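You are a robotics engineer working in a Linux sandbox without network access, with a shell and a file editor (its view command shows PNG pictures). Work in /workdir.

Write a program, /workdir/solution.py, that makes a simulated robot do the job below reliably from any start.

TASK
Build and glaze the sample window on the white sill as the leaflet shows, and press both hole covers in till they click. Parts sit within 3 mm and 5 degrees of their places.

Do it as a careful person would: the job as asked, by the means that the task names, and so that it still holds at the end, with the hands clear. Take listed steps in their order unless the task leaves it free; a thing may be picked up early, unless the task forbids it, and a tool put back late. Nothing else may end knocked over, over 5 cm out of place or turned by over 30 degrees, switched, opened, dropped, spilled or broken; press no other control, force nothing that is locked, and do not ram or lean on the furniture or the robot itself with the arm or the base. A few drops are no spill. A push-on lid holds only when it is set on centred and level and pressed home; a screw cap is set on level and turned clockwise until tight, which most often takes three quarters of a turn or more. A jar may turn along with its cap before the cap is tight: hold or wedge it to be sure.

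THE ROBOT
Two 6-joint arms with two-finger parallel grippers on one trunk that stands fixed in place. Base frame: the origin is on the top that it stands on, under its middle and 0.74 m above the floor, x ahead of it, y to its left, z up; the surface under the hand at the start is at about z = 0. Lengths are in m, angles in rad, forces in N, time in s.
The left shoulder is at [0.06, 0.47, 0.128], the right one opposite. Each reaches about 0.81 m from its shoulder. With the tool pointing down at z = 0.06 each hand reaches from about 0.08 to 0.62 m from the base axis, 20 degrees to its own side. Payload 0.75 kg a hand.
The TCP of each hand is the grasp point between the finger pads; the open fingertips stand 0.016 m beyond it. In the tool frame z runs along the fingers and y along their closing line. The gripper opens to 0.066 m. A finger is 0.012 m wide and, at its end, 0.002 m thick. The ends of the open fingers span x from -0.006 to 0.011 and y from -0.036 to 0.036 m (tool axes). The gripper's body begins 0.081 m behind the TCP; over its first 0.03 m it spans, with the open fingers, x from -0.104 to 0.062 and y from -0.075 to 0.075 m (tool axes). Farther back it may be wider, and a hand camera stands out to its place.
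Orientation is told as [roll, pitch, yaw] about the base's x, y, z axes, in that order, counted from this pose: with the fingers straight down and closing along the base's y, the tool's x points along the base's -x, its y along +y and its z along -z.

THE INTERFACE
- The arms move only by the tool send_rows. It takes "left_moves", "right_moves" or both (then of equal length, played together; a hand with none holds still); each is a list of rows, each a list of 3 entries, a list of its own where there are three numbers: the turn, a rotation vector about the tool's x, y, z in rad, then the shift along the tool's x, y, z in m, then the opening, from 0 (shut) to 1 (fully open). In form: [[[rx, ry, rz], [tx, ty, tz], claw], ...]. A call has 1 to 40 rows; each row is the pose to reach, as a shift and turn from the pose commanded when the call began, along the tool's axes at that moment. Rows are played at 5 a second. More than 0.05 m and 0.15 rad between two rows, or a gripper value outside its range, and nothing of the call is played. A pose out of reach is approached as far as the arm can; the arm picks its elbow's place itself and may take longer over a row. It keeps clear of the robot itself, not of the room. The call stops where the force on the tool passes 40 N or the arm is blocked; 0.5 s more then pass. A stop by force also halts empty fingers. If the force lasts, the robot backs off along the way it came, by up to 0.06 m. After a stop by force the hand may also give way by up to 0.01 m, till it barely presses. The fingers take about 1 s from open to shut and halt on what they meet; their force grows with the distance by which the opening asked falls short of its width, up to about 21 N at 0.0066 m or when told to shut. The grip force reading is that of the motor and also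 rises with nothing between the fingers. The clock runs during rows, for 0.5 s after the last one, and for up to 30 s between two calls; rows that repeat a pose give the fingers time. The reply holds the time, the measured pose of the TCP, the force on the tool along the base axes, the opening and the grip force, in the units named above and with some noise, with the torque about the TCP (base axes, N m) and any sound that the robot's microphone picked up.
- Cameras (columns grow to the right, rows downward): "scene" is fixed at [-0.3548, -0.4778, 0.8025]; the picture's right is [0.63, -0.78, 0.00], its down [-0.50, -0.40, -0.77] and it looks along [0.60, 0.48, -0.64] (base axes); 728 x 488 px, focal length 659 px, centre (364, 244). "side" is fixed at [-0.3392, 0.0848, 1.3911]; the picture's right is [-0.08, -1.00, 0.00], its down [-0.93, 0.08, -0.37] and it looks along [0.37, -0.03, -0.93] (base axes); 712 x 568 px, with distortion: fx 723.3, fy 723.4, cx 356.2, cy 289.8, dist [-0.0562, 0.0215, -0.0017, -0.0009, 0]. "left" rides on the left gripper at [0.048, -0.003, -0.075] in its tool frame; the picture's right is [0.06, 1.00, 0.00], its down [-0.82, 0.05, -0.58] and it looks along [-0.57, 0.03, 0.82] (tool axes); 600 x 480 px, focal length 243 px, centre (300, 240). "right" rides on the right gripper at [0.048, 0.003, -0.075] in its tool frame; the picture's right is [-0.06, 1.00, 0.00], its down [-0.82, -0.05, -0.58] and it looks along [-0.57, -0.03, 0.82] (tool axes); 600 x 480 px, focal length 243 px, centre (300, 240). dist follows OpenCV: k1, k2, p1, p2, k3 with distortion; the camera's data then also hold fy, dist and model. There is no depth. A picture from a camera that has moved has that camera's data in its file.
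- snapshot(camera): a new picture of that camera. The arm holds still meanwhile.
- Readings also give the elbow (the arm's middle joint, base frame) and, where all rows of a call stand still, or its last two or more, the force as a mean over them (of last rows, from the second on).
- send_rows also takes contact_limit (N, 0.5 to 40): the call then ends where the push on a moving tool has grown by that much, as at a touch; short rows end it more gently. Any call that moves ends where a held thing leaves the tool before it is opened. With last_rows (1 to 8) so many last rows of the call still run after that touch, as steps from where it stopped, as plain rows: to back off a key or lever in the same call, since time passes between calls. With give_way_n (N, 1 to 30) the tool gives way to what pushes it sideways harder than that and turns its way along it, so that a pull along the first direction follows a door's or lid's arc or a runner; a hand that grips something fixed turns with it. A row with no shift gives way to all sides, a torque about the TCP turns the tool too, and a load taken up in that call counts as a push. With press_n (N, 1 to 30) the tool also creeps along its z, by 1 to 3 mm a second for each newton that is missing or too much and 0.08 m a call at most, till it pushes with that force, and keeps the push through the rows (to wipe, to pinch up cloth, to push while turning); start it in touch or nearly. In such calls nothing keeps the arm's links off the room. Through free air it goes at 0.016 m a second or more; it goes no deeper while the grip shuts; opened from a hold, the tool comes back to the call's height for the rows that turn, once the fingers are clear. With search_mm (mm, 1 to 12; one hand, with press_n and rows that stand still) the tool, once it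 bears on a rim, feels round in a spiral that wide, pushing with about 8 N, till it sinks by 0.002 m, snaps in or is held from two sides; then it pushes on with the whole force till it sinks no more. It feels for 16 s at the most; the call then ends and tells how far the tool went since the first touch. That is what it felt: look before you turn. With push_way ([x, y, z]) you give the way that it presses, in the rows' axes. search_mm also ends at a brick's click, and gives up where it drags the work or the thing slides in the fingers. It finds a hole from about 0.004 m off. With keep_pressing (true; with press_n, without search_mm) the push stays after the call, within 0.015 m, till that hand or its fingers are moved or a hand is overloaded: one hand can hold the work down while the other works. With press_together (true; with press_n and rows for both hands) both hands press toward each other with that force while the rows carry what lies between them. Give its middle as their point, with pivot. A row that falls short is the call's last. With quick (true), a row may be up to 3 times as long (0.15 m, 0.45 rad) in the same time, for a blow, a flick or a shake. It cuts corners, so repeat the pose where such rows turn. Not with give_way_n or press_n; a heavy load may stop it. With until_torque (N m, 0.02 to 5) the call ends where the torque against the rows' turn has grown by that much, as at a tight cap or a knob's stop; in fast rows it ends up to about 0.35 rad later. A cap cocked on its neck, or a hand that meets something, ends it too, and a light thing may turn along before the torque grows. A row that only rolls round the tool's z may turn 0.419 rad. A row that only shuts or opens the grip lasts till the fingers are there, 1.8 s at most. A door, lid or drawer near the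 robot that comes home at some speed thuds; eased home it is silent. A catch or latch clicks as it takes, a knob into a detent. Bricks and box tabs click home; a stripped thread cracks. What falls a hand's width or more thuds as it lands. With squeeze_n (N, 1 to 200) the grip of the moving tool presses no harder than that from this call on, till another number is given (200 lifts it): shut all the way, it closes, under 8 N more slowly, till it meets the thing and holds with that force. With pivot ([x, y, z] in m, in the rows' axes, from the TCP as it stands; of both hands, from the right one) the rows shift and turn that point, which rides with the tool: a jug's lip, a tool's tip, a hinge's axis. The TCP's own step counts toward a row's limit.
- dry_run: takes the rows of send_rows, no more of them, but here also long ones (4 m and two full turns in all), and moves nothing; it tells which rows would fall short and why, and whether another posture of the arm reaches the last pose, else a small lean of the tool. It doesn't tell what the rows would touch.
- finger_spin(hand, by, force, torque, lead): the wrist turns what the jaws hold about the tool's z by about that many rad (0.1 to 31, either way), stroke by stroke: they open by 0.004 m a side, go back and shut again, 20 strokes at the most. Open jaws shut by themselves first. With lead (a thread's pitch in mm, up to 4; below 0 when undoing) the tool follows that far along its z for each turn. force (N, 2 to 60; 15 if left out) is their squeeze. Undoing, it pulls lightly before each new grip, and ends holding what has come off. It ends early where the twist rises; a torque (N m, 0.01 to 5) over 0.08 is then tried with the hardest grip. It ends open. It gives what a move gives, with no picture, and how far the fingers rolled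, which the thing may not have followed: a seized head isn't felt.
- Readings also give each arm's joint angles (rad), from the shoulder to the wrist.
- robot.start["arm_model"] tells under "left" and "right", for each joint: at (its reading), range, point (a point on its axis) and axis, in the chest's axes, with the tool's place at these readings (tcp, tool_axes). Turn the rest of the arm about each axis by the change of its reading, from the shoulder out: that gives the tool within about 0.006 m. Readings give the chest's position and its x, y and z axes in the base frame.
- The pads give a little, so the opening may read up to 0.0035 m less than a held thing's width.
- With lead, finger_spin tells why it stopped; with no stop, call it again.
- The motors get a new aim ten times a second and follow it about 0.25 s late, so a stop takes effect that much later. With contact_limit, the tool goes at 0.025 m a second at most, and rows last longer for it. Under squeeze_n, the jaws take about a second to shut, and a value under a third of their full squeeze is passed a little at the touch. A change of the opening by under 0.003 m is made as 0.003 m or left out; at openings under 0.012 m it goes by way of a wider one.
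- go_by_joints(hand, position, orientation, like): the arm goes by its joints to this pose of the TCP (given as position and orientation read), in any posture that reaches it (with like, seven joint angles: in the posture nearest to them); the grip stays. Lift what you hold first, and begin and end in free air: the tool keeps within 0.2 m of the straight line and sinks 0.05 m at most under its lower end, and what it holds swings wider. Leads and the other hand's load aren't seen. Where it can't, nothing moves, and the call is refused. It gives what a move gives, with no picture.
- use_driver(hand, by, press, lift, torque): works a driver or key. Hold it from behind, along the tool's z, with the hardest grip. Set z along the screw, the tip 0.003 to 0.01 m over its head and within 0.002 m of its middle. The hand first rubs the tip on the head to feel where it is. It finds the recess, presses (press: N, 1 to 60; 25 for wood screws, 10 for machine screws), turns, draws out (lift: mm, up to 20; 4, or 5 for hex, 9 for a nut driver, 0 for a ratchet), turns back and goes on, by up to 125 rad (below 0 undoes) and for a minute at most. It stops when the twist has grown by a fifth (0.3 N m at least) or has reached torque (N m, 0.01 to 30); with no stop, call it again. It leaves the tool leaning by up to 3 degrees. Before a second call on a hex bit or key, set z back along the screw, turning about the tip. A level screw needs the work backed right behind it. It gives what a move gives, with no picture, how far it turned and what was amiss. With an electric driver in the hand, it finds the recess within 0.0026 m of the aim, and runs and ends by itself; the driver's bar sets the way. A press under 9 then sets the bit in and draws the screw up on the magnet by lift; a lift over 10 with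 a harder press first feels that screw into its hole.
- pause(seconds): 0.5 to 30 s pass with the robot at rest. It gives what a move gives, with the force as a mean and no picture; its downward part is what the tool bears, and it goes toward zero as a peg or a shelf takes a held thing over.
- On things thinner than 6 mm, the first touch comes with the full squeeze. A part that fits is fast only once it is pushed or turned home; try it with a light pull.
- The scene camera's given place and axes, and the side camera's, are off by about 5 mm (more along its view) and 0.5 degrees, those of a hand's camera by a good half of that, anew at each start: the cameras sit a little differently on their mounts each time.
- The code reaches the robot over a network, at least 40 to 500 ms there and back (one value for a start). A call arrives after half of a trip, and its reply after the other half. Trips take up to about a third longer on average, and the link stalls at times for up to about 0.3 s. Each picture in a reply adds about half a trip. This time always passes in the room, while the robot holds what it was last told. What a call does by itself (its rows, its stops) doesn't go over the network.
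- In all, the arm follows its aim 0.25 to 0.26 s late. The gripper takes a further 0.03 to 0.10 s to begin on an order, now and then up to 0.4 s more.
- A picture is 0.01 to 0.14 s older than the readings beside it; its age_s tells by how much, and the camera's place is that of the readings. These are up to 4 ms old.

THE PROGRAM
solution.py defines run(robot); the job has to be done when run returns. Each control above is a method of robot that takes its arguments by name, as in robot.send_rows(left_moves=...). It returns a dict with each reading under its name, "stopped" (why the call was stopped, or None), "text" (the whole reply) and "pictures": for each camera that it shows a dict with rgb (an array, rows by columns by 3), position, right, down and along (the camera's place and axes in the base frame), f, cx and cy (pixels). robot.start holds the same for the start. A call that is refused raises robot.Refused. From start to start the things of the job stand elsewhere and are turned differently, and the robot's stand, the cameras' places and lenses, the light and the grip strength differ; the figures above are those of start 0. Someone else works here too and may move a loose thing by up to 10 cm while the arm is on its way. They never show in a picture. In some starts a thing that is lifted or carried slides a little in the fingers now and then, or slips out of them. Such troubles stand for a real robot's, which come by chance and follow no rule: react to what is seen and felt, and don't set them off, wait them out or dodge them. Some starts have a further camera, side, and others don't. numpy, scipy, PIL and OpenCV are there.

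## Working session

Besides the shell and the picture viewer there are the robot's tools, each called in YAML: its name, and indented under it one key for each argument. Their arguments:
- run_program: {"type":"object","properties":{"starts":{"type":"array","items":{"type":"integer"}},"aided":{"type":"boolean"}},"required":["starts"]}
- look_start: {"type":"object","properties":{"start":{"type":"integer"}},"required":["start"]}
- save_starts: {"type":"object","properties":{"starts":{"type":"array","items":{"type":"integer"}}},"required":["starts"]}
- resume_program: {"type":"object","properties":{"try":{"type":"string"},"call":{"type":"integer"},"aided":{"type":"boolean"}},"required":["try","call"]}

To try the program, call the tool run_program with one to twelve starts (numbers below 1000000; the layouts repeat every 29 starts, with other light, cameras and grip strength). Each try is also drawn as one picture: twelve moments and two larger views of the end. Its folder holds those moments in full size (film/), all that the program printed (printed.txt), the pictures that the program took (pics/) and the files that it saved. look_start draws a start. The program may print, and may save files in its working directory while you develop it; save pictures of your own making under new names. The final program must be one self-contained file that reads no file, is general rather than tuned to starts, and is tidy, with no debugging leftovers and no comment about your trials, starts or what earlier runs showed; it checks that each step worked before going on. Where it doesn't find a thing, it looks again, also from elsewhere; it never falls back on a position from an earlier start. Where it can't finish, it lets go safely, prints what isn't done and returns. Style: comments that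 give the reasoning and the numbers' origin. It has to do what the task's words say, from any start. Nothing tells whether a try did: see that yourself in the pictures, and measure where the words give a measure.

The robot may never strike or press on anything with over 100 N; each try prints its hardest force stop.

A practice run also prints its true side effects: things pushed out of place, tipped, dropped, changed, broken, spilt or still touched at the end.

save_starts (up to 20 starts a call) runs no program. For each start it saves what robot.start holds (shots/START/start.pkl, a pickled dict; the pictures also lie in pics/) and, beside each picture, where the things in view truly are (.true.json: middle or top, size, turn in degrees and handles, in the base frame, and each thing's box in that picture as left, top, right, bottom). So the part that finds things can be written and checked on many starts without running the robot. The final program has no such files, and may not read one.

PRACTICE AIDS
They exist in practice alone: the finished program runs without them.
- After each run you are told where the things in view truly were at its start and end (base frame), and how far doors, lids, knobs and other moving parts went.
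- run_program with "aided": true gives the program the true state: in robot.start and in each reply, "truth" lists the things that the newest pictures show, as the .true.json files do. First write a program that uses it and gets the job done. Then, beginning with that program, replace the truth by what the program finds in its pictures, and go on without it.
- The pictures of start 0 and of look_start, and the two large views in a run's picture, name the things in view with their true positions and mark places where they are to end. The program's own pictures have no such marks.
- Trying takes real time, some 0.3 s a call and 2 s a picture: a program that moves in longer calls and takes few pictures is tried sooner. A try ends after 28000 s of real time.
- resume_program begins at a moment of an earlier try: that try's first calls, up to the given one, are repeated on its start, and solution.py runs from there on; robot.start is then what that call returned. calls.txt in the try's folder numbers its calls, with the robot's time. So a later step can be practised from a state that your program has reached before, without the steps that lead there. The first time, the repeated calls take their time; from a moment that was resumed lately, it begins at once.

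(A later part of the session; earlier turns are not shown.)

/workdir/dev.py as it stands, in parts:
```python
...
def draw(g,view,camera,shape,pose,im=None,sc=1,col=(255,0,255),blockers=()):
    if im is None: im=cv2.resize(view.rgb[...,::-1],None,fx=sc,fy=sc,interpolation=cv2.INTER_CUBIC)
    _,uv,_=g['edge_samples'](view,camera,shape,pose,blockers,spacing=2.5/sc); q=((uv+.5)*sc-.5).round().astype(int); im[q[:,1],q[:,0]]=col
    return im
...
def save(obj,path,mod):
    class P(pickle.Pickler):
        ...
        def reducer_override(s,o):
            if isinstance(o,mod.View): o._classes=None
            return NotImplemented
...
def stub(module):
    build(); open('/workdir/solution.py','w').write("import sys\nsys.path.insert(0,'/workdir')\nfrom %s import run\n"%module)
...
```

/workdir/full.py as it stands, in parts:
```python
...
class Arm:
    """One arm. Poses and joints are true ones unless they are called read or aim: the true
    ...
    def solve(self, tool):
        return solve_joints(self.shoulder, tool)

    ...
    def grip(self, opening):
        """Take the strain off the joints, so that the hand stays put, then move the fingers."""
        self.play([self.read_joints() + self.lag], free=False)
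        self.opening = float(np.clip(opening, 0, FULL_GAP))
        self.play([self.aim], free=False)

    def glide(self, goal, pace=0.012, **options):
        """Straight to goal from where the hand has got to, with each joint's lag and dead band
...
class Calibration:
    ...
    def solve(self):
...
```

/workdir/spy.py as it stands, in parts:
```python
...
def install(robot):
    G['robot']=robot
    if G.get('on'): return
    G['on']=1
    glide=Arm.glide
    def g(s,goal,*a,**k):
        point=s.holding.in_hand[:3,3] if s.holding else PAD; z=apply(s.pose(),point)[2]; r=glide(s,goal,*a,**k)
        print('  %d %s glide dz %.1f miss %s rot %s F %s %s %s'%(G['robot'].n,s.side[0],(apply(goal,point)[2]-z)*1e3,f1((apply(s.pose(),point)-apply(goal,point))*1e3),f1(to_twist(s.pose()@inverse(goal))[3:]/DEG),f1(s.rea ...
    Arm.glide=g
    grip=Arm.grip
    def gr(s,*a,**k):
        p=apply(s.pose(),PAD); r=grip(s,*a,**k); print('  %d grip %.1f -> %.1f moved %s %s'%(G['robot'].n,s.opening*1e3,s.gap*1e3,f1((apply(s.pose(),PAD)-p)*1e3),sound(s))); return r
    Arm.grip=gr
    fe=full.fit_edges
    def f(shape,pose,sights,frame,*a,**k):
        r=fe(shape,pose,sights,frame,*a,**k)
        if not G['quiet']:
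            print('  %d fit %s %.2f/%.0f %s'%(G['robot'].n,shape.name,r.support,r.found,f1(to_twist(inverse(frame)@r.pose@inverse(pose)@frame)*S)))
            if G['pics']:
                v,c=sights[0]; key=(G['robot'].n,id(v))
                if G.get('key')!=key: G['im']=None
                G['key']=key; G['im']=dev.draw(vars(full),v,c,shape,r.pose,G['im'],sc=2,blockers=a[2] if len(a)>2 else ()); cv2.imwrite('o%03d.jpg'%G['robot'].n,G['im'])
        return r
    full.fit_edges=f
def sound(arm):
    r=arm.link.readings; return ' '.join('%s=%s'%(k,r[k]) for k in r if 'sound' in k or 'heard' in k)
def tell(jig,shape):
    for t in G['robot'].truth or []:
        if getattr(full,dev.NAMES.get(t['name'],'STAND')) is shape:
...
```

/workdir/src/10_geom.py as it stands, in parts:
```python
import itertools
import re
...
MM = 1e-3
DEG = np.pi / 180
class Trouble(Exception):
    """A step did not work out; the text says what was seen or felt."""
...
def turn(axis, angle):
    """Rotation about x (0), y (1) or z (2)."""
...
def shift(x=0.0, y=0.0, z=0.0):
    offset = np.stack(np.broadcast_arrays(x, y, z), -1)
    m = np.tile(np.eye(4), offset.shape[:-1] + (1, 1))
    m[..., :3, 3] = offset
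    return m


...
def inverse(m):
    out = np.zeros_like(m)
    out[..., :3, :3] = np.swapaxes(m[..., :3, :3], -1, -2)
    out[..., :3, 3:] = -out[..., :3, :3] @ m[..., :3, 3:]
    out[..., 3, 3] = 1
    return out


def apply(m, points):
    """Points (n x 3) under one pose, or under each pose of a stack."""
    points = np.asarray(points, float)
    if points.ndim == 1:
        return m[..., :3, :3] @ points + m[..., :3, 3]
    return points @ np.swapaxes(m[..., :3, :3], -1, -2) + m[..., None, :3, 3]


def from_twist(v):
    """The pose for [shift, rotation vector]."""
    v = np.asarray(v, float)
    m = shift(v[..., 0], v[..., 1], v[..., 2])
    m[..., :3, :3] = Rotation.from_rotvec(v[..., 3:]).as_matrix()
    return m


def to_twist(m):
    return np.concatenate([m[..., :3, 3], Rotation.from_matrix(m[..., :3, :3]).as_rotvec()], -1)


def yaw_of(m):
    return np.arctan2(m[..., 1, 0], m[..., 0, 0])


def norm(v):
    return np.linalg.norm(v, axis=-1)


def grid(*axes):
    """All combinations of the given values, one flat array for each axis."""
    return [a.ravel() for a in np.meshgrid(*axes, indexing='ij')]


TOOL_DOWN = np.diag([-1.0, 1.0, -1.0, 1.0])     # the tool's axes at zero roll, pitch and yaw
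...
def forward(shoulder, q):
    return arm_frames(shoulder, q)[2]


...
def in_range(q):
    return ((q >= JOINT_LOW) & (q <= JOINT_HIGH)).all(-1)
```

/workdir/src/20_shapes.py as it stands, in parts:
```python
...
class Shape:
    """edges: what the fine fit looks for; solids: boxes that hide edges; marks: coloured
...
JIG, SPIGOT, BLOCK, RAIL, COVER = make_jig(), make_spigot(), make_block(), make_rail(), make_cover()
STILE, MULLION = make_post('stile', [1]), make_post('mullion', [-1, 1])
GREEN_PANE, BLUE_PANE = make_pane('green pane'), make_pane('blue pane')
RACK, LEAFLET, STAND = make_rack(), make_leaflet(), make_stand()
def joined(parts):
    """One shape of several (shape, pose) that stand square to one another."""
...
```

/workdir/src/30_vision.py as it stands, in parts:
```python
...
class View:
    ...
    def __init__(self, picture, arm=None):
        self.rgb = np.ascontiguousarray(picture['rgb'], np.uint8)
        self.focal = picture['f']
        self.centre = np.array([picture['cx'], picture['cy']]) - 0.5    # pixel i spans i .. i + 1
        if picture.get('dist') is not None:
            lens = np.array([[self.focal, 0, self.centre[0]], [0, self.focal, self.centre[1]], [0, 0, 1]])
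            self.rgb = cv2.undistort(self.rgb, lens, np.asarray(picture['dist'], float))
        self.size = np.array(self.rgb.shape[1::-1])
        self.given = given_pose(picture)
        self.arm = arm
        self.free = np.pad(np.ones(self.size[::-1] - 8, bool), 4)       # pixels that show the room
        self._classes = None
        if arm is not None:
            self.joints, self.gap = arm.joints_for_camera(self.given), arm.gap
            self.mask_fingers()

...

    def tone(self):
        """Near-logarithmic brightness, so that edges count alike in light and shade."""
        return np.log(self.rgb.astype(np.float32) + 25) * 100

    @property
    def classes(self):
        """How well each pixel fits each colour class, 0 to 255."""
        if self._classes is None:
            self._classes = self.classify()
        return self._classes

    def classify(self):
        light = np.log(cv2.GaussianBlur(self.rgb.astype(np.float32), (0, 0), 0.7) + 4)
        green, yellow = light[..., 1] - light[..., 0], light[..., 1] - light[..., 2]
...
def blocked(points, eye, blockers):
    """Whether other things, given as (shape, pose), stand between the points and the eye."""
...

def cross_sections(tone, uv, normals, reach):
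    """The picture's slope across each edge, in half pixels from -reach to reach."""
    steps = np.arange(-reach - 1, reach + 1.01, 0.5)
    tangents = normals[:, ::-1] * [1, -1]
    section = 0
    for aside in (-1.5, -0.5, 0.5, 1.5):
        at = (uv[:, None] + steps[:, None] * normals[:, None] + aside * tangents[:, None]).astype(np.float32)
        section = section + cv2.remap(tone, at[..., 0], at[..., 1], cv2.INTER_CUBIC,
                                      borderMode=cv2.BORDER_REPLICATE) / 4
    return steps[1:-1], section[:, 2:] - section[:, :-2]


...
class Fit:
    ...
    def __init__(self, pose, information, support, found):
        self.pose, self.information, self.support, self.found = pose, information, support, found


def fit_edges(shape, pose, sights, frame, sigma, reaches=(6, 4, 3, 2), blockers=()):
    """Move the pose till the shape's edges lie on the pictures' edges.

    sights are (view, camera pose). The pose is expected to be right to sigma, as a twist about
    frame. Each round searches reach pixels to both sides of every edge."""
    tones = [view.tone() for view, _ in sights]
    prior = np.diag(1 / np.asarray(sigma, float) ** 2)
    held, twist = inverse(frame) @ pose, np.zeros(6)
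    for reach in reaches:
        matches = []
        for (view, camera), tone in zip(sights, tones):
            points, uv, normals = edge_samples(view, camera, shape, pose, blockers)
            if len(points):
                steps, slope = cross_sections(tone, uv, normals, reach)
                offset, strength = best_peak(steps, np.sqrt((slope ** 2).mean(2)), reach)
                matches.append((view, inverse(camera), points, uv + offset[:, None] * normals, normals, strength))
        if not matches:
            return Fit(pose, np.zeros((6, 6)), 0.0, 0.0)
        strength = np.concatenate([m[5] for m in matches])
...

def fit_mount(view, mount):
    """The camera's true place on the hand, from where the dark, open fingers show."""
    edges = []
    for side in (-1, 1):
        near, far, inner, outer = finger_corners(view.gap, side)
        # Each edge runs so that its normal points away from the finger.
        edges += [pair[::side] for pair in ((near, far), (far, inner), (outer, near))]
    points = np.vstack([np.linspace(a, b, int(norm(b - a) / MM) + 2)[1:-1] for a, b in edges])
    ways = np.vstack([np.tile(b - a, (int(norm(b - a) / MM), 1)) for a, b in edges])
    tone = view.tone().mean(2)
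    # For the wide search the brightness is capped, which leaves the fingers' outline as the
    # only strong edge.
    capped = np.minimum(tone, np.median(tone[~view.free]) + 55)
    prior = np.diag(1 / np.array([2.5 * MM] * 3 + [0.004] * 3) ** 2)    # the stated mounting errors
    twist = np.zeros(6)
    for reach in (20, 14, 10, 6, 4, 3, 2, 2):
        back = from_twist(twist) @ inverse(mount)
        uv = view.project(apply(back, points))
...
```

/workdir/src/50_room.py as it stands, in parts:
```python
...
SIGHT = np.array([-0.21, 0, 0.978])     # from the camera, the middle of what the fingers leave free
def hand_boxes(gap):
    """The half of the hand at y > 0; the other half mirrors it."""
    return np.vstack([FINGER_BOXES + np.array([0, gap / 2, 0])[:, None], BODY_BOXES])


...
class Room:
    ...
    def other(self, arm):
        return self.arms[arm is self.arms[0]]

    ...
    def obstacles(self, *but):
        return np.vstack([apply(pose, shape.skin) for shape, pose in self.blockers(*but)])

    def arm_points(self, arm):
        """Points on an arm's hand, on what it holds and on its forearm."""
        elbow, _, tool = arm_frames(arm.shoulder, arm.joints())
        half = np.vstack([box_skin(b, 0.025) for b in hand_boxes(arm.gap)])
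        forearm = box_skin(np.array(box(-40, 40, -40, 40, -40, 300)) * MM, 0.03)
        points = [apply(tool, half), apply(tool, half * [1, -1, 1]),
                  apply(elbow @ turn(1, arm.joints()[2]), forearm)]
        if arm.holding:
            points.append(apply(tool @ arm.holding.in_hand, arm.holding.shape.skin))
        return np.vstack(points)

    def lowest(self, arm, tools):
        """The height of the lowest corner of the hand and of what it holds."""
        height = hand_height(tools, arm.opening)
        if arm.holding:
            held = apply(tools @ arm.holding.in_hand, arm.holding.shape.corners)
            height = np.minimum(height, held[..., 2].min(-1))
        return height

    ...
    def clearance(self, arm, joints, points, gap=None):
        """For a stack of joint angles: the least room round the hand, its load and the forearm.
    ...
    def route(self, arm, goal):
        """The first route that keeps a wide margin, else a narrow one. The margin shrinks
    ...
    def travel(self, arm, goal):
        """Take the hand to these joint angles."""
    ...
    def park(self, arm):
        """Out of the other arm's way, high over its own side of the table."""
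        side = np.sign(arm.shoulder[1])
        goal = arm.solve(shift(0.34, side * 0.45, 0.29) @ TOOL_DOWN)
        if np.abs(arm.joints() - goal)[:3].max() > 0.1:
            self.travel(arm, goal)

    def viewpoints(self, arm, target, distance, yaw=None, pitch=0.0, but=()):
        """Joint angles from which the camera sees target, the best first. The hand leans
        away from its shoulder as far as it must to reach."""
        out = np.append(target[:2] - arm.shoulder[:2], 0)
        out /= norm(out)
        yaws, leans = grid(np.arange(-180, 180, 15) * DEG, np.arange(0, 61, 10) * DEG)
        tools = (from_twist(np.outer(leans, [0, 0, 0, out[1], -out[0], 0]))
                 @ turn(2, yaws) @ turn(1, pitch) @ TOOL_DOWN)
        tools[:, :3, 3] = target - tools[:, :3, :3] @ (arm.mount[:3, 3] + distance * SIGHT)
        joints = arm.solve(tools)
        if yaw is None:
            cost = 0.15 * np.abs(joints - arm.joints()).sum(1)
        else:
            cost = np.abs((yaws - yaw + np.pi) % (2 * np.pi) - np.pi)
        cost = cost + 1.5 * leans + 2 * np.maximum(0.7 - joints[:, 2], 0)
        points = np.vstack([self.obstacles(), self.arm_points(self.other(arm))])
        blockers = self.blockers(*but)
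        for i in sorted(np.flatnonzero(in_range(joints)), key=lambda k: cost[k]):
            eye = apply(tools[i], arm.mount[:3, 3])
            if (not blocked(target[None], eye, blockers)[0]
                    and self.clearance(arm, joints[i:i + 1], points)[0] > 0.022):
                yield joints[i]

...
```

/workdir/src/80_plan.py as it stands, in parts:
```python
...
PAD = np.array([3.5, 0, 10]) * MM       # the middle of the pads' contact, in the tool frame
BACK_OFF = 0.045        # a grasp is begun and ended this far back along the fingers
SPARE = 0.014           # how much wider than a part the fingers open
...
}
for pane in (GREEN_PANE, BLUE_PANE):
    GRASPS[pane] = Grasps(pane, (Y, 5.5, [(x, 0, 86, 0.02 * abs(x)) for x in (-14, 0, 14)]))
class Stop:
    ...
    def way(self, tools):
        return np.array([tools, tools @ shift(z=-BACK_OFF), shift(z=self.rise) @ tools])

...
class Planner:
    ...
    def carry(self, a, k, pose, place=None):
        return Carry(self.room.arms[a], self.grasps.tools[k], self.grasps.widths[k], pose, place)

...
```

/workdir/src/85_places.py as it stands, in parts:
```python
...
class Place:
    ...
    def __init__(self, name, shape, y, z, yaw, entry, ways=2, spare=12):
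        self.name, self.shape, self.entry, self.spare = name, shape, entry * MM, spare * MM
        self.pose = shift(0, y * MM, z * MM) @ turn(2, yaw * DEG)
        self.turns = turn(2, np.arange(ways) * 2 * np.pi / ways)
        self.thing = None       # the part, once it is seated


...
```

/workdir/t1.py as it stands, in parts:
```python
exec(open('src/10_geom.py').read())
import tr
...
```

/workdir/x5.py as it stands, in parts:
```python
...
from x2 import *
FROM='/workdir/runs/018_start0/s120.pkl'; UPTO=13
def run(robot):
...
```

View /workdir/v/a.jpg

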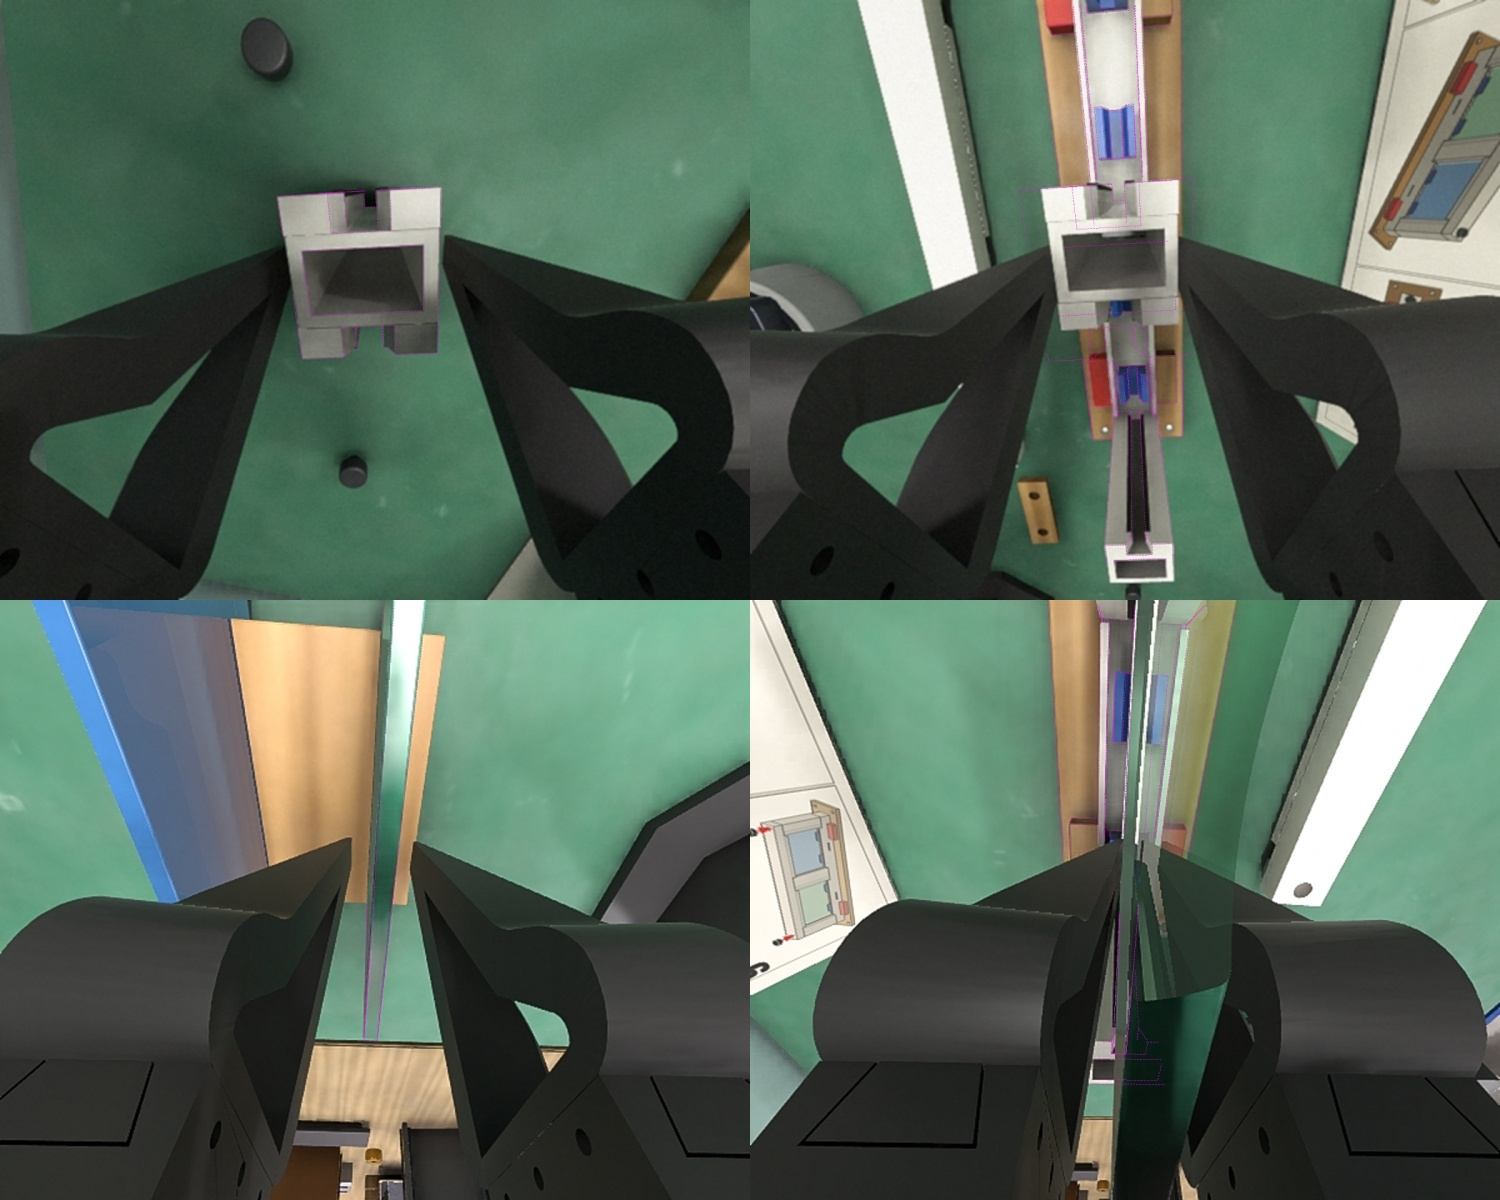

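```bash
cd /workdir; python3 - <<'E'
p='src/30_vision.py'; s=open(p).read()
s=s.replace('''    def tone(self):
        """Near-logarithmic brightness, so that edges count alike in light and shade."""
        return np.log(self.rgb.astype(np.float32) + 25) * 100

    @property
    def classes(self):
        """How well each pixel fits each colour class, 0 to 255."""
        if self._classes is None:
            self._classes = self.classify()
        return self._classes

    def classify(self):
''','''    @functools.cached_property
    def tone(self):
        """Near-logarithmic brightness, so that edges count alike in light and shade."""
        return np.log(self.rgb.astype(np.float32) + 25) * 100

    @functools.cached_property
    def classes(self):
        """How well each pixel fits each colour class, 0 to 255."""
''')
s=s.replace("        self._classes = None\n","")
s=s.replace("    tones = [view.tone() for view, _ in sights]\n","")
s=s.replace("        for (view, camera), tone in zip(sights, tones):","        for view, camera in sights:")
s=s.replace("cross_sections(tone, uv, normals, reach)\n                offset","cross_sections(view.tone, uv, normals, reach)\n                offset")
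s=s.replace("view.tone().mean(2)","view.tone.mean(2)")
s=s.replace('''def fit_mount(view, mount):''','''def best_fit(fits, enough=1.0):
    """The best supported of these fits; they are worked out only till one is good enough."""
    best = None
    for fit in fits:
        if best is None or fit.merit > best.merit:
            best = fit
        if best.merit > enough:
            break
    return best


def fit_mount(view, mount):''')
s=s.replace('''        self.pose, self.information, self.support, self.found = pose, information, support, found
''','''        self.pose, self.information, self.support, self.found = pose, information, support, found
        self.merit = support * min(found / 25, 1)       # a few samples prove nothing
''')
open(p,'w').write(s)
p='src/10_geom.py'; s=open(p).read(); s=s.replace("import itertools","import functools\nimport itertools"); open(p,'w').write(s)
s=open('dev.py').read(); s=s.replace("if isinstance(o,mod.View): o._classes=None","if isinstance(o,mod.View): [vars(o).pop(k,0) for k in('classes','tone','_classes')]"); open('dev.py','w').write(s)

p='src/50_room.py'; s=open(p).read()
a=s.index("    def viewpoints(self")
s=s[:a]+'''    def viewpoints(self, arm, target, distance, attitudes, cost, blockers, points):
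        """Joint angles from which the camera sees target, with the tool in one of the
        attitudes, the cheapest first. points are what the arm has to keep off."""
        tools = attitudes.copy()
        tools[:, :3, 3] = target - tools[:, :3, :3] @ (arm.mount[:3, 3] + distance * SIGHT)
        joints = arm.solve(tools)
        cost = cost + 2 * np.maximum(0.7 - joints[:, 2], 0) + 0.05 * np.abs(joints - arm.joints()).sum(1)
        for i in sorted(np.flatnonzero(in_range(joints)), key=lambda k: cost[k]):
            eye = apply(tools[i], arm.mount[:3, 3])
            if (not blocked(target[None], eye, blockers)[0]
                    and self.clearance(arm, joints[i:i + 1], points)[0] > 0.022):
                yield joints[i]

    def go_to_any(self, arm, goals):
        """Tells whether the hand got to one of the first few of these joint angles."""
        for q in itertools.islice(goals, 4):
            if self.route(arm, q) is not None:
                self.travel(arm, q)
                return True
        return False

    def look_at(self, arm, target, distance, floor=0.0, yaw=None, pitch=0.0, but=()):
        """A picture of target from above, or None if the hand can't get there. The hand leans
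        away from its shoulder as far as it must to reach."""
        target = np.asarray(target, float)
        out = (target - arm.shoulder)[:2] / norm((target - arm.shoulder)[:2])
        yaws, leans = grid(np.arange(-180, 180, 15) * DEG, np.arange(0, 61, 10) * DEG)
        attitudes = (from_twist(np.outer(leans, [0, 0, 0, out[1], -out[0], 0]))
                     @ turn(2, yaws) @ turn(1, pitch) @ TOOL_DOWN)
        cost = 1.5 * leans + (0 if yaw is None else np.abs((yaws - yaw + np.pi) % (2 * np.pi) - np.pi))
        points = np.vstack([self.obstacles(), self.arm_points(self.other(arm))])
        goals = self.viewpoints(arm, target, distance, attitudes, cost, self.blockers(*but), points)
        high = (q for q in goals if self.lowest(arm, forward(arm.shoulder, q)) > floor)
        return arm.look() if self.go_to_any(arm, high) else None

    def watch(self, worker, target, heading, stroke):
        """Put the other hand's camera where it sees target from the side, as nearly along heading
        as it can, and clear of the worker, which is to go down by stroke."""
        arm = self.other(worker)
        aside, leans, rolls = grid(np.arange(-60, 61, 15) * DEG, np.array([40, 55, 70]) * DEG,
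                                   np.arange(0, 360, 30) * DEG)
        attitudes = turn(2, heading + aside) @ turn(1, -leans) @ turn(2, rolls) @ TOOL_DOWN
        cost = 1.5 * aside ** 2 + 0.5 * (70 * DEG - leans) + 0.3 * np.abs(np.sin(rolls))
        busy = self.arm_points(worker)
        points = np.vstack([self.obstacles(), busy, busy - [0, 0, stroke / 2], busy - [0, 0, stroke]])
        return any(self.go_to_any(arm, self.viewpoints(arm, target, distance, attitudes, cost + 0.0,
                                                       [self.hand(worker)], points))
                   for distance in (0.22, 0.28))
'''
s=s.replace("cost + 0.0,","cost,")
s=s.replace('''    def arm_points(self, arm):''','''    def hand(self, arm):
        """A hand as something that blocks the view."""
        half = hand_boxes(arm.gap)
        boxes = np.vstack([half, np.sort(half * np.array([1, -1, 1])[:, None])]) / MM
        return Shape('hand', [], boxes, [], boxes, spacing=1), arm.pose()

    def arm_points(self, arm):''')
open(p,'w').write(s)

p='src/85_places.py'; s=open(p).read()
open(p,'w').write(s)
E
cat > src/90_hands.py <<'E'


# ---------------------------------------------------------------------------
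# Taking, carrying and seating parts
# ---------------------------------------------------------------------------

class Lost(Trouble):
    """The part is not where it was thought to be."""


def offset(pose, goal):
    """By how much pose misses goal: the shift of its origin and the turn, in the base's axes."""
    return np.r_[pose[:3, 3] - goal[:3, 3], to_twist(pose @ inverse(goal))[3:]]


class Hands:
    def __init__(self, room, jig, places):
        self.room, self.jig, self.places = room, jig, places

    def move(self, arm, goal, **options):
        stopped = arm.glide(goal, **options)
        if stopped:
            raise Trouble(stopped)

    def see_loose(self, view, thing, slack):
        """Correct a resting part's pose from a close picture."""
        frame = shift(*apply(thing.pose, thing.shape.middle))
        reaches = (12, 8, 6, 4, 3, 2) if slack > 3 * MM else (6, 4, 3, 2)
        fit = fit_edges(thing.shape, thing.pose, [(view, view.pose)], frame, [slack, slack, MM, 0.005, 0.005, 0.1],
                        reaches, self.room.blockers(thing))
        if fit.support < 0.45:
            raise Lost(f'the {thing.shape.name} is not where it was')
        thing.pose = fit.pose

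    def see_window(self, view, near):
        """The correction that brings this picture's arm into line with the sill, near that point."""
        room = self.room
        built = joined([(JIG, np.eye(4))] + [(p.shape, p.pose) for p in self.places if p.thing])
        blockers = [(a.holding.shape, a.pose() @ a.holding.in_hand) for a in room.arms if a.holding]
        blockers.append(room.hand(room.other(view.arm)))
        fit = fit_edges(built, self.jig.pose, [(view, view.pose)], shift(*near),
                        [3 * MM, 3 * MM, 2 * MM, 0.01, 0.01, 0.01], (8, 6, 4, 3, 2), blockers)
        return self.jig.pose @ inverse(fit.pose) if fit.merit > 0.4 else np.eye(4)

    def see_held(self, arm, near=None, watched=False):
        """Correct the pose of a part in the hand, where it may have slid or swung between the pads.

        Near the window, tells the correction for the arm there. A watching hand sees what this
        one can't: how far a long part, which its own camera sees end on, sticks out each way."""
        thing, views = arm.holding, [arm.look()]
        if watched:
            views.append(self.room.other(arm).look())
        fixes = [np.eye(4) if near is None else self.see_window(view, near) for view in views]
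        sights = [(view, fix @ view.pose) for view, fix in zip(views, fixes)]
        tool = sights[0][1] @ inverse(arm.mount)
        pads = tool @ shift(*PAD)
        down = -pads[2, :3] * [1, 0, 1]
        blockers = [(shape, pose) for shape, pose in self.room.blockers(thing) if shape not in PANES]

        def fits(slides, swings):
            for slide, swing in itertools.product(slides, swings):
                start = pads @ shift(*down * slide * MM) @ turn(1, swing * DEG) @ shift(*-PAD) @ thing.in_hand
                yield fit_edges(thing.shape, start, sights, pads, [4 * MM, 0.5 * MM, 4 * MM, 0.02, 0.08, 0.02],
                                (10, 7, 5, 3, 2), blockers)

        fit = best_fit(fits((0, 5, 10, 15, 20, -5), [0]), 0.75)
        if fit.merit < 0.6:
            fit = best_fit([fit, *fits((0, 7, 14), (-6, 6, -13, 13, -22, 22))])
        if fit.merit < 0.4:
            raise Trouble(f'the {thing.shape.name} does not show in the hand as it should')
        thing.in_hand = inverse(tool) @ fit.pose
        return fixes[0]

    def take(self, thing, carry):
        room, arm = self.room, carry.arm
        room.park(room.other(arm))
        arm.opening = carry.width + SPARE
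        room.travel(arm, arm.solve(thing.pose @ carry.grasp @ shift(z=-BACK_OFF)))
        self.see_loose(arm.look(), thing, 6 * MM)
        for back in (0.024, 0.01, 0.0):
            self.move(arm, thing.pose @ carry.grasp @ shift(z=-back))
        self.see_loose(arm.look(), thing, 2 * MM)
        arm.grip(0)
        if abs(arm.gap - carry.width + MM) > 2.5 * MM:
            raise Lost(f'the fingers did not close on the {thing.shape.name}')
        thing.in_hand, arm.holding = inverse(arm.pose()) @ thing.pose, thing
        self.move(arm, shift(z=0.035 if thing.shape in PANES else 0.015) @ arm.pose())

    def let_go(self, arm, spare):
        thing = arm.holding
        thing.pose = arm.pose() @ thing.in_hand
        arm.grip(arm.gap + MM + spare)
        arm.holding = thing.in_hand = None
        self.move(arm, arm.pose() @ shift(z=-BACK_OFF), pace=0.008)

    def lower(self, arm, pose, height, **options):
        """Bring the held part to that height over pose; tells how far from pose it then is."""
        self.move(arm, shift(z=height) @ pose @ inverse(arm.holding.in_hand), **options)
        return offset(arm.pose() @ arm.holding.in_hand, pose)

    def set_down(self, thing, carry):
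        arm = carry.arm
        self.room.travel(arm, arm.solve(shift(z=0.03) @ carry.pose @ carry.grasp))
        self.see_held(arm)
        for height in (0.018, 0.008):
            self.lower(arm, carry.pose, height)
        self.lower(arm, carry.pose, -0.001, pace=0.005, free=False)
        self.let_go(arm, SPARE)
        self.see_loose(arm.look(), thing, 4 * MM)

    def seat(self, thing, carry):
        room, arm, place = self.room, carry.arm, carry.place
        rim = apply(carry.pose, [0, 0, place.entry])
        room.travel(arm, arm.solve(shift(z=place.entry + 0.025) @ carry.pose @ inverse(thing.in_hand)))
        watched = place.watched and room.watch(arm, rim, yaw_of(self.jig.pose), place.entry + 0.025)

        def look():
            pose = inverse(self.see_held(arm, rim, watched)) @ carry.pose
            miss = offset(arm.pose() @ thing.in_hand, pose)
            print('   is at', miss * [1e3, 1e3, 1e3, 57, 57, 57])
            return pose, miss

        pose, miss = look()
        for attempt in range(4):
            self.lower(arm, pose, place.entry + 0.013)
            pose, miss = look()
            self.lower(arm, pose, place.entry + 0.005)
            self.lower(arm, pose, max(place.entry - 0.007, -0.002), pace=0.006, free=False)
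            pose, miss = look()
            if miss[2] < place.entry - 0.003 and norm(miss[3:5]) < 0.03:
                break
            self.move(arm, shift(z=0.025) @ arm.pose())
        else:
            raise Trouble('on the rim')
        if place.entry > 0.02:
            self.lower(arm, pose, 0.016, pace=0.008, free=False)
            pose, miss = look()
        self.lower(arm, pose, -0.002, pace=0.005, free=False)
        look()
        self.let_go(arm, place.spare)
        arm.look()
        thing.pose, thing.fixed, place.thing = carry.pose, True, thing
E
python3 - <<'E'
p='/workdir/src/85_places.py'; s=open(p).read()
s=s.replace("        self.thing = None       # the part","        self.watched = shape in (*PANES, RAIL)\n        self.thing = None       # the part")
open(p,'w').write(s)
p='/workdir/src/20_shapes.py'; s=open(p).read()
s=s.replace("GREEN_PANE, BLUE_PANE = make_pane","PANES = GREEN_PANE, BLUE_PANE = make_pane"); open(p,'w').write(s)
p='/workdir/src/80_plan.py'; s=open(p).read()
s=s.replace("in (GREEN_PANE, BLUE_PANE)","in PANES"); open(p,'w').write(s)
s=open('/workdir/x5.py').read()
s=s.replace("018_start0/s120.pkl'; UPTO=13","020_start0/s082.pkl'; UPTO=15"); open('/workdir/x5.py','w').write(s)
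s=open('/workdir/spy.py').read()
a=s.index("            if G['pics']:"); b=s.index("        return r\n    full.fit_edges=f")
s=s[:a]+'''            if G['pics']:
                for v,c in sights:
                    if not hasattr(v,'n'): continue
                    im=G.setdefault('ims',{}).get(v.n)
                    if len(G['ims'])>4: G['ims'].pop(min(G['ims']))
                    if im is None or r.merit>=im[1].get(shape.name,(0,))[0]:
                        d=im[1] if im else {}; d[shape.name]=(r.merit,shape,r.pose,c,a[2] if len(a)>2 else ()); G['ims'][v.n]=(0,d); o=None
                        for m,sh,p,cc,bl in d.values(): o=dev.draw(vars(full),v,cc,sh,p,o,sc=2,blockers=bl,col=(0,255,255) if sh.name=='window' else (255,0,255))
                        cv2.imwrite('o%03d.jpg'%v.n,o)
'''+s[b:]
s=s.replace("    fe=full.fit_edges","    look=Arm.look\n    def lk(s):\n        v=look(s); v.n=G['robot'].n; return v\n    Arm.look=lk\n    fe=full.fit_edges")
open('/workdir/spy.py','w').write(s)
E
python3 -c "import dev; dev.stub('x5')"; grep -n "" runs/020_start0/calls.txt | sed -n 319,324p
```

```text
319:319 537.2 s send_rows
320:320 539.2 s send_rows
321:321 539.6 s snapshot
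322:322 545.4 s send_rows
323:323 549.4 s send_rows
324:324 549.7 s snapshot
```

resume_program:
  try: "020_start0"
  call: 321
  aided: true

```text
start 0: the program ran to its end; ended at 807 s after 158 calls; force stops 0; side effects: sw plug2 is still touched; picture: runs/021_start0/film.png
truly, at the start (base frame, m): frame spigot middle [0.417, 0.017, 0.023], turned -64.0 degrees; white window stile middle [0.268, -0.239, 0.052], turned -155.0 degrees; frame spigot middle [0.034, 0.094, 0.023], turned 165.0 degrees; white window mullion middle [0.334, -0.336, 0.052], turned 20.0 degrees; frame spigot middle [0.357, -0.102, 0.023], turned -64.0 degrees; white window stile middle [0.355, -0.404, 0.052], turned -111.0 degrees; blue setting block middle [0.085, 0.094, 0.009], turned 15.0 degrees; blue setting block middle [0.122, 0.264, 0.009], turned -21.0 degrees; blue setting block middle [0.186, 0.384, 0.009], turned 89.0 degrees; blue setting block middle [0.369, 0.104, 0.009], turned -86.0 degrees; green tinted pane middle [0.321, 0.415, 0.055], turned -90.0 degrees; blue tinted pane middle [0.381, 0.415, 0.055], turned -90.0 degrees; white head rail middle [0.164, 0.041, 0.019], turned -92.0 degrees; black hole cover middle [0.502, -0.301, 0.008], turned 136.0 degrees; black hole cover middle [0.271, -0.403, 0.008], turned 27.0 degrees; leaflet middle [0.566, 0.071, 0.133], turned -90.0 degrees
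truly, at the end (base frame, m): frame spigot middle [0.291, 0.07, 0.043], turned -90.0 degrees; white window stile middle [0.291, 0.244, 0.092], turned -90.0 degrees; frame spigot middle [0.291, 0.248, 0.043], turned 90.0 degrees; white window mullion middle [0.201, -0.032, 0.018], turned -1.0 degrees; frame spigot middle [0.291, -0.108, 0.043], turned -90.0 degrees; white window stile middle [0.291, -0.104, 0.092], turned 90.0 degrees; blue setting block middle [0.291, -0.056, 0.044], turned -90.0 degrees; blue setting block middle [0.292, 0.121, 0.044], turned -90.0 degrees; blue setting block middle [0.291, 0.196, 0.044], turned -91.0 degrees; blue setting block middle [0.292, 0.017, 0.044], turned 90.0 degrees; green tinted pane middle [0.292, 0.157, 0.092], turned -90.0 degrees; blue tinted pane middle [0.292, -0.02, 0.092], turned -90.0 degrees; white head rail middle [0.292, 0.07, 0.148], turned 90.0 degrees; black hole cover middle [0.292, 0.248, 0.168], turned 2.0 degrees; black hole cover middle [0.291, -0.11, 0.201], turned 17.0 degrees; leaflet middle [0.566, 0.071, 0.133], turned -90.0 degrees
0.28 -0.47 -0.1 ]
  141 l glide dz -7.6 miss [2.0 -0.7 7.6] rot [-0.7 -0.9 0.0] F [2.1 0.6 18.0]  
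  142 fit window 0.79/518 [1.2 -0.0 0.2 -0.1 0.3 0.0]
  142 fit hole cover 0.95/24 [-0.0 0.0 0.0 -0.0 -0.8 0.0]
   is at [-0.2  -0.55  6.84 -0.83 -2.67  0.02]
  144 grip 32.7 -> 32.6 moved [-0.7 -0.0 0.4] 
  145 l glide dz 44.7 miss [-0.0 0.8 1.5] rot [-0.2 -0.1 0.4] F [-1.6 1.4 -4.3]  
  truth [0.292, 0.248, 0.168] yaw 2.0 tilt 0 [0.16, 0.176]
right hole cover right tilt -0 w 0.021 direct
  149 fit hole cover 0.69/25 [2.3 0.1 -0.8 -0.0 0.0 -1.1]
  150 r glide dz -23.3 miss [0.2 0.9 0.3] rot [0.1 0.1 0.2] F [1.0 0.5 5.6]  
  151 r glide dz -14.3 miss [0.5 0.7 -0.2] rot [0.1 -0.4 -0.2] F [0.5 0.7 4.3]  
  152 r glide dz -9.8 miss [-0.7 0.1 0.1] rot [-0.1 -0.2 -0.2] F [1.0 1.4 5.5]  
  153 fit hole cover 0.71/30 [0.3 -0.5 0.3 0.0 -0.0 -0.0]
  155 grip 0.0 -> 19.7 moved [-1.2 0.5 0.0] 
  156 r glide dz 15.0 miss [-0.3 -0.2 -0.9] rot [-0.1 0.3 -0.1] F [0.3 -0.5 -7.7]  
  158 fit window 0.72/587 [0.5 0.3 0.9 -0.0 0.3 -0.0]
  158 fit hole cover 0.40/10 [0.4 0.5 -0.2 -0.3 -0.5 -0.1]
  158 fit hole cover 0.37/10 [-1.1 0.3 -2.3 -0.3 -1.5 -0.0]
  158 fit hole cover 0.37/11 [-3.3 0.5 1.7 -0.6 -0.9 -0.1]
  158 fit hole cover 0.26/9 [-1.0 0.2 0.6 -0.3 0.6 -0.0]
  158 fit hole cover 0.23/8 [-0.2 0.0 -0.9 -0.1 -0.6 0.0]
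  158 fit hole cover 0.38/9 [1.5 0.5 2.4 0.0 1.2 -0.1]
  158 fit hole cover 0.44/11 [0.4 0.5 0.9 -0.2 -0.4 -0.1]
  158 fit hole cover 0.38/10 [0.2 0.4 -1.3 -0.3 -1.1 -0.0]
  158 fit hole cover 0.49/12 [0.6 0.6 1.7 -0.2 0.1 -0.1]
  158 fit hole cover 0.42/13 [1.0 0.5 -3.8 -0.2 -1.3 -0.0]
  158 fit hole cover 0.37/10 [1.0 0.6 2.3 -0.0 -0.4 -0.1]
  158 fit hole cover 0.45/15 [-0.5 0.4 -3.3 -0.2 -3.5 0.0]
  158 fit hole cover 0.38/10 [-0.6 0.3 -3.6 -0.3 -1.5 -0.1]
  158 fit hole cover 0.36/11 [-0.6 0.5 -0.1 -0.4 0.3 -0.1]
  158 fit hole cover 0.42/11 [-0.2 0.4 -3.4 -0.4 -0.5 -0.1]
  158 fit hole cover 0.38/12 [-2.4 0.4 1.4 -0.5 -1.0 -0.0]
  158 fit hole cover 0.39/10 [-0.5 0.1 -1.5 -0.1 -1.0 -0.0]
  158 fit hole cover 0.28/10 [0.2 0.3 -1.1 -0.3 -1.6 -0.0]
  158 fit hole cover 0.27/9 [-0.4 0.1 0.6 -0.2 0.1 0.0]
  158 fit hole cover 0.29/10 [-0.3 -0.0 -0.3 0.0 -0.1 0.0]
  158 fit hole cover 0.30/9 [-1.9 0.2 -0.7 -0.4 -0.8 -0.1]
  158 fit hole cover 0.33/13 [-0.4 0.3 -1.0 -0.6 -1.3 -0.0]
  158 fit hole cover 0.42/13 [-3.2 0.4 1.0 -0.6 -0.8 -0.1]
  158 fit hole cover 0.32/13 [1.5 0.1 -0.6 -0.1 -1.1 -0.0]
TROUBLE the hole cover does not show in the hand as it should
```

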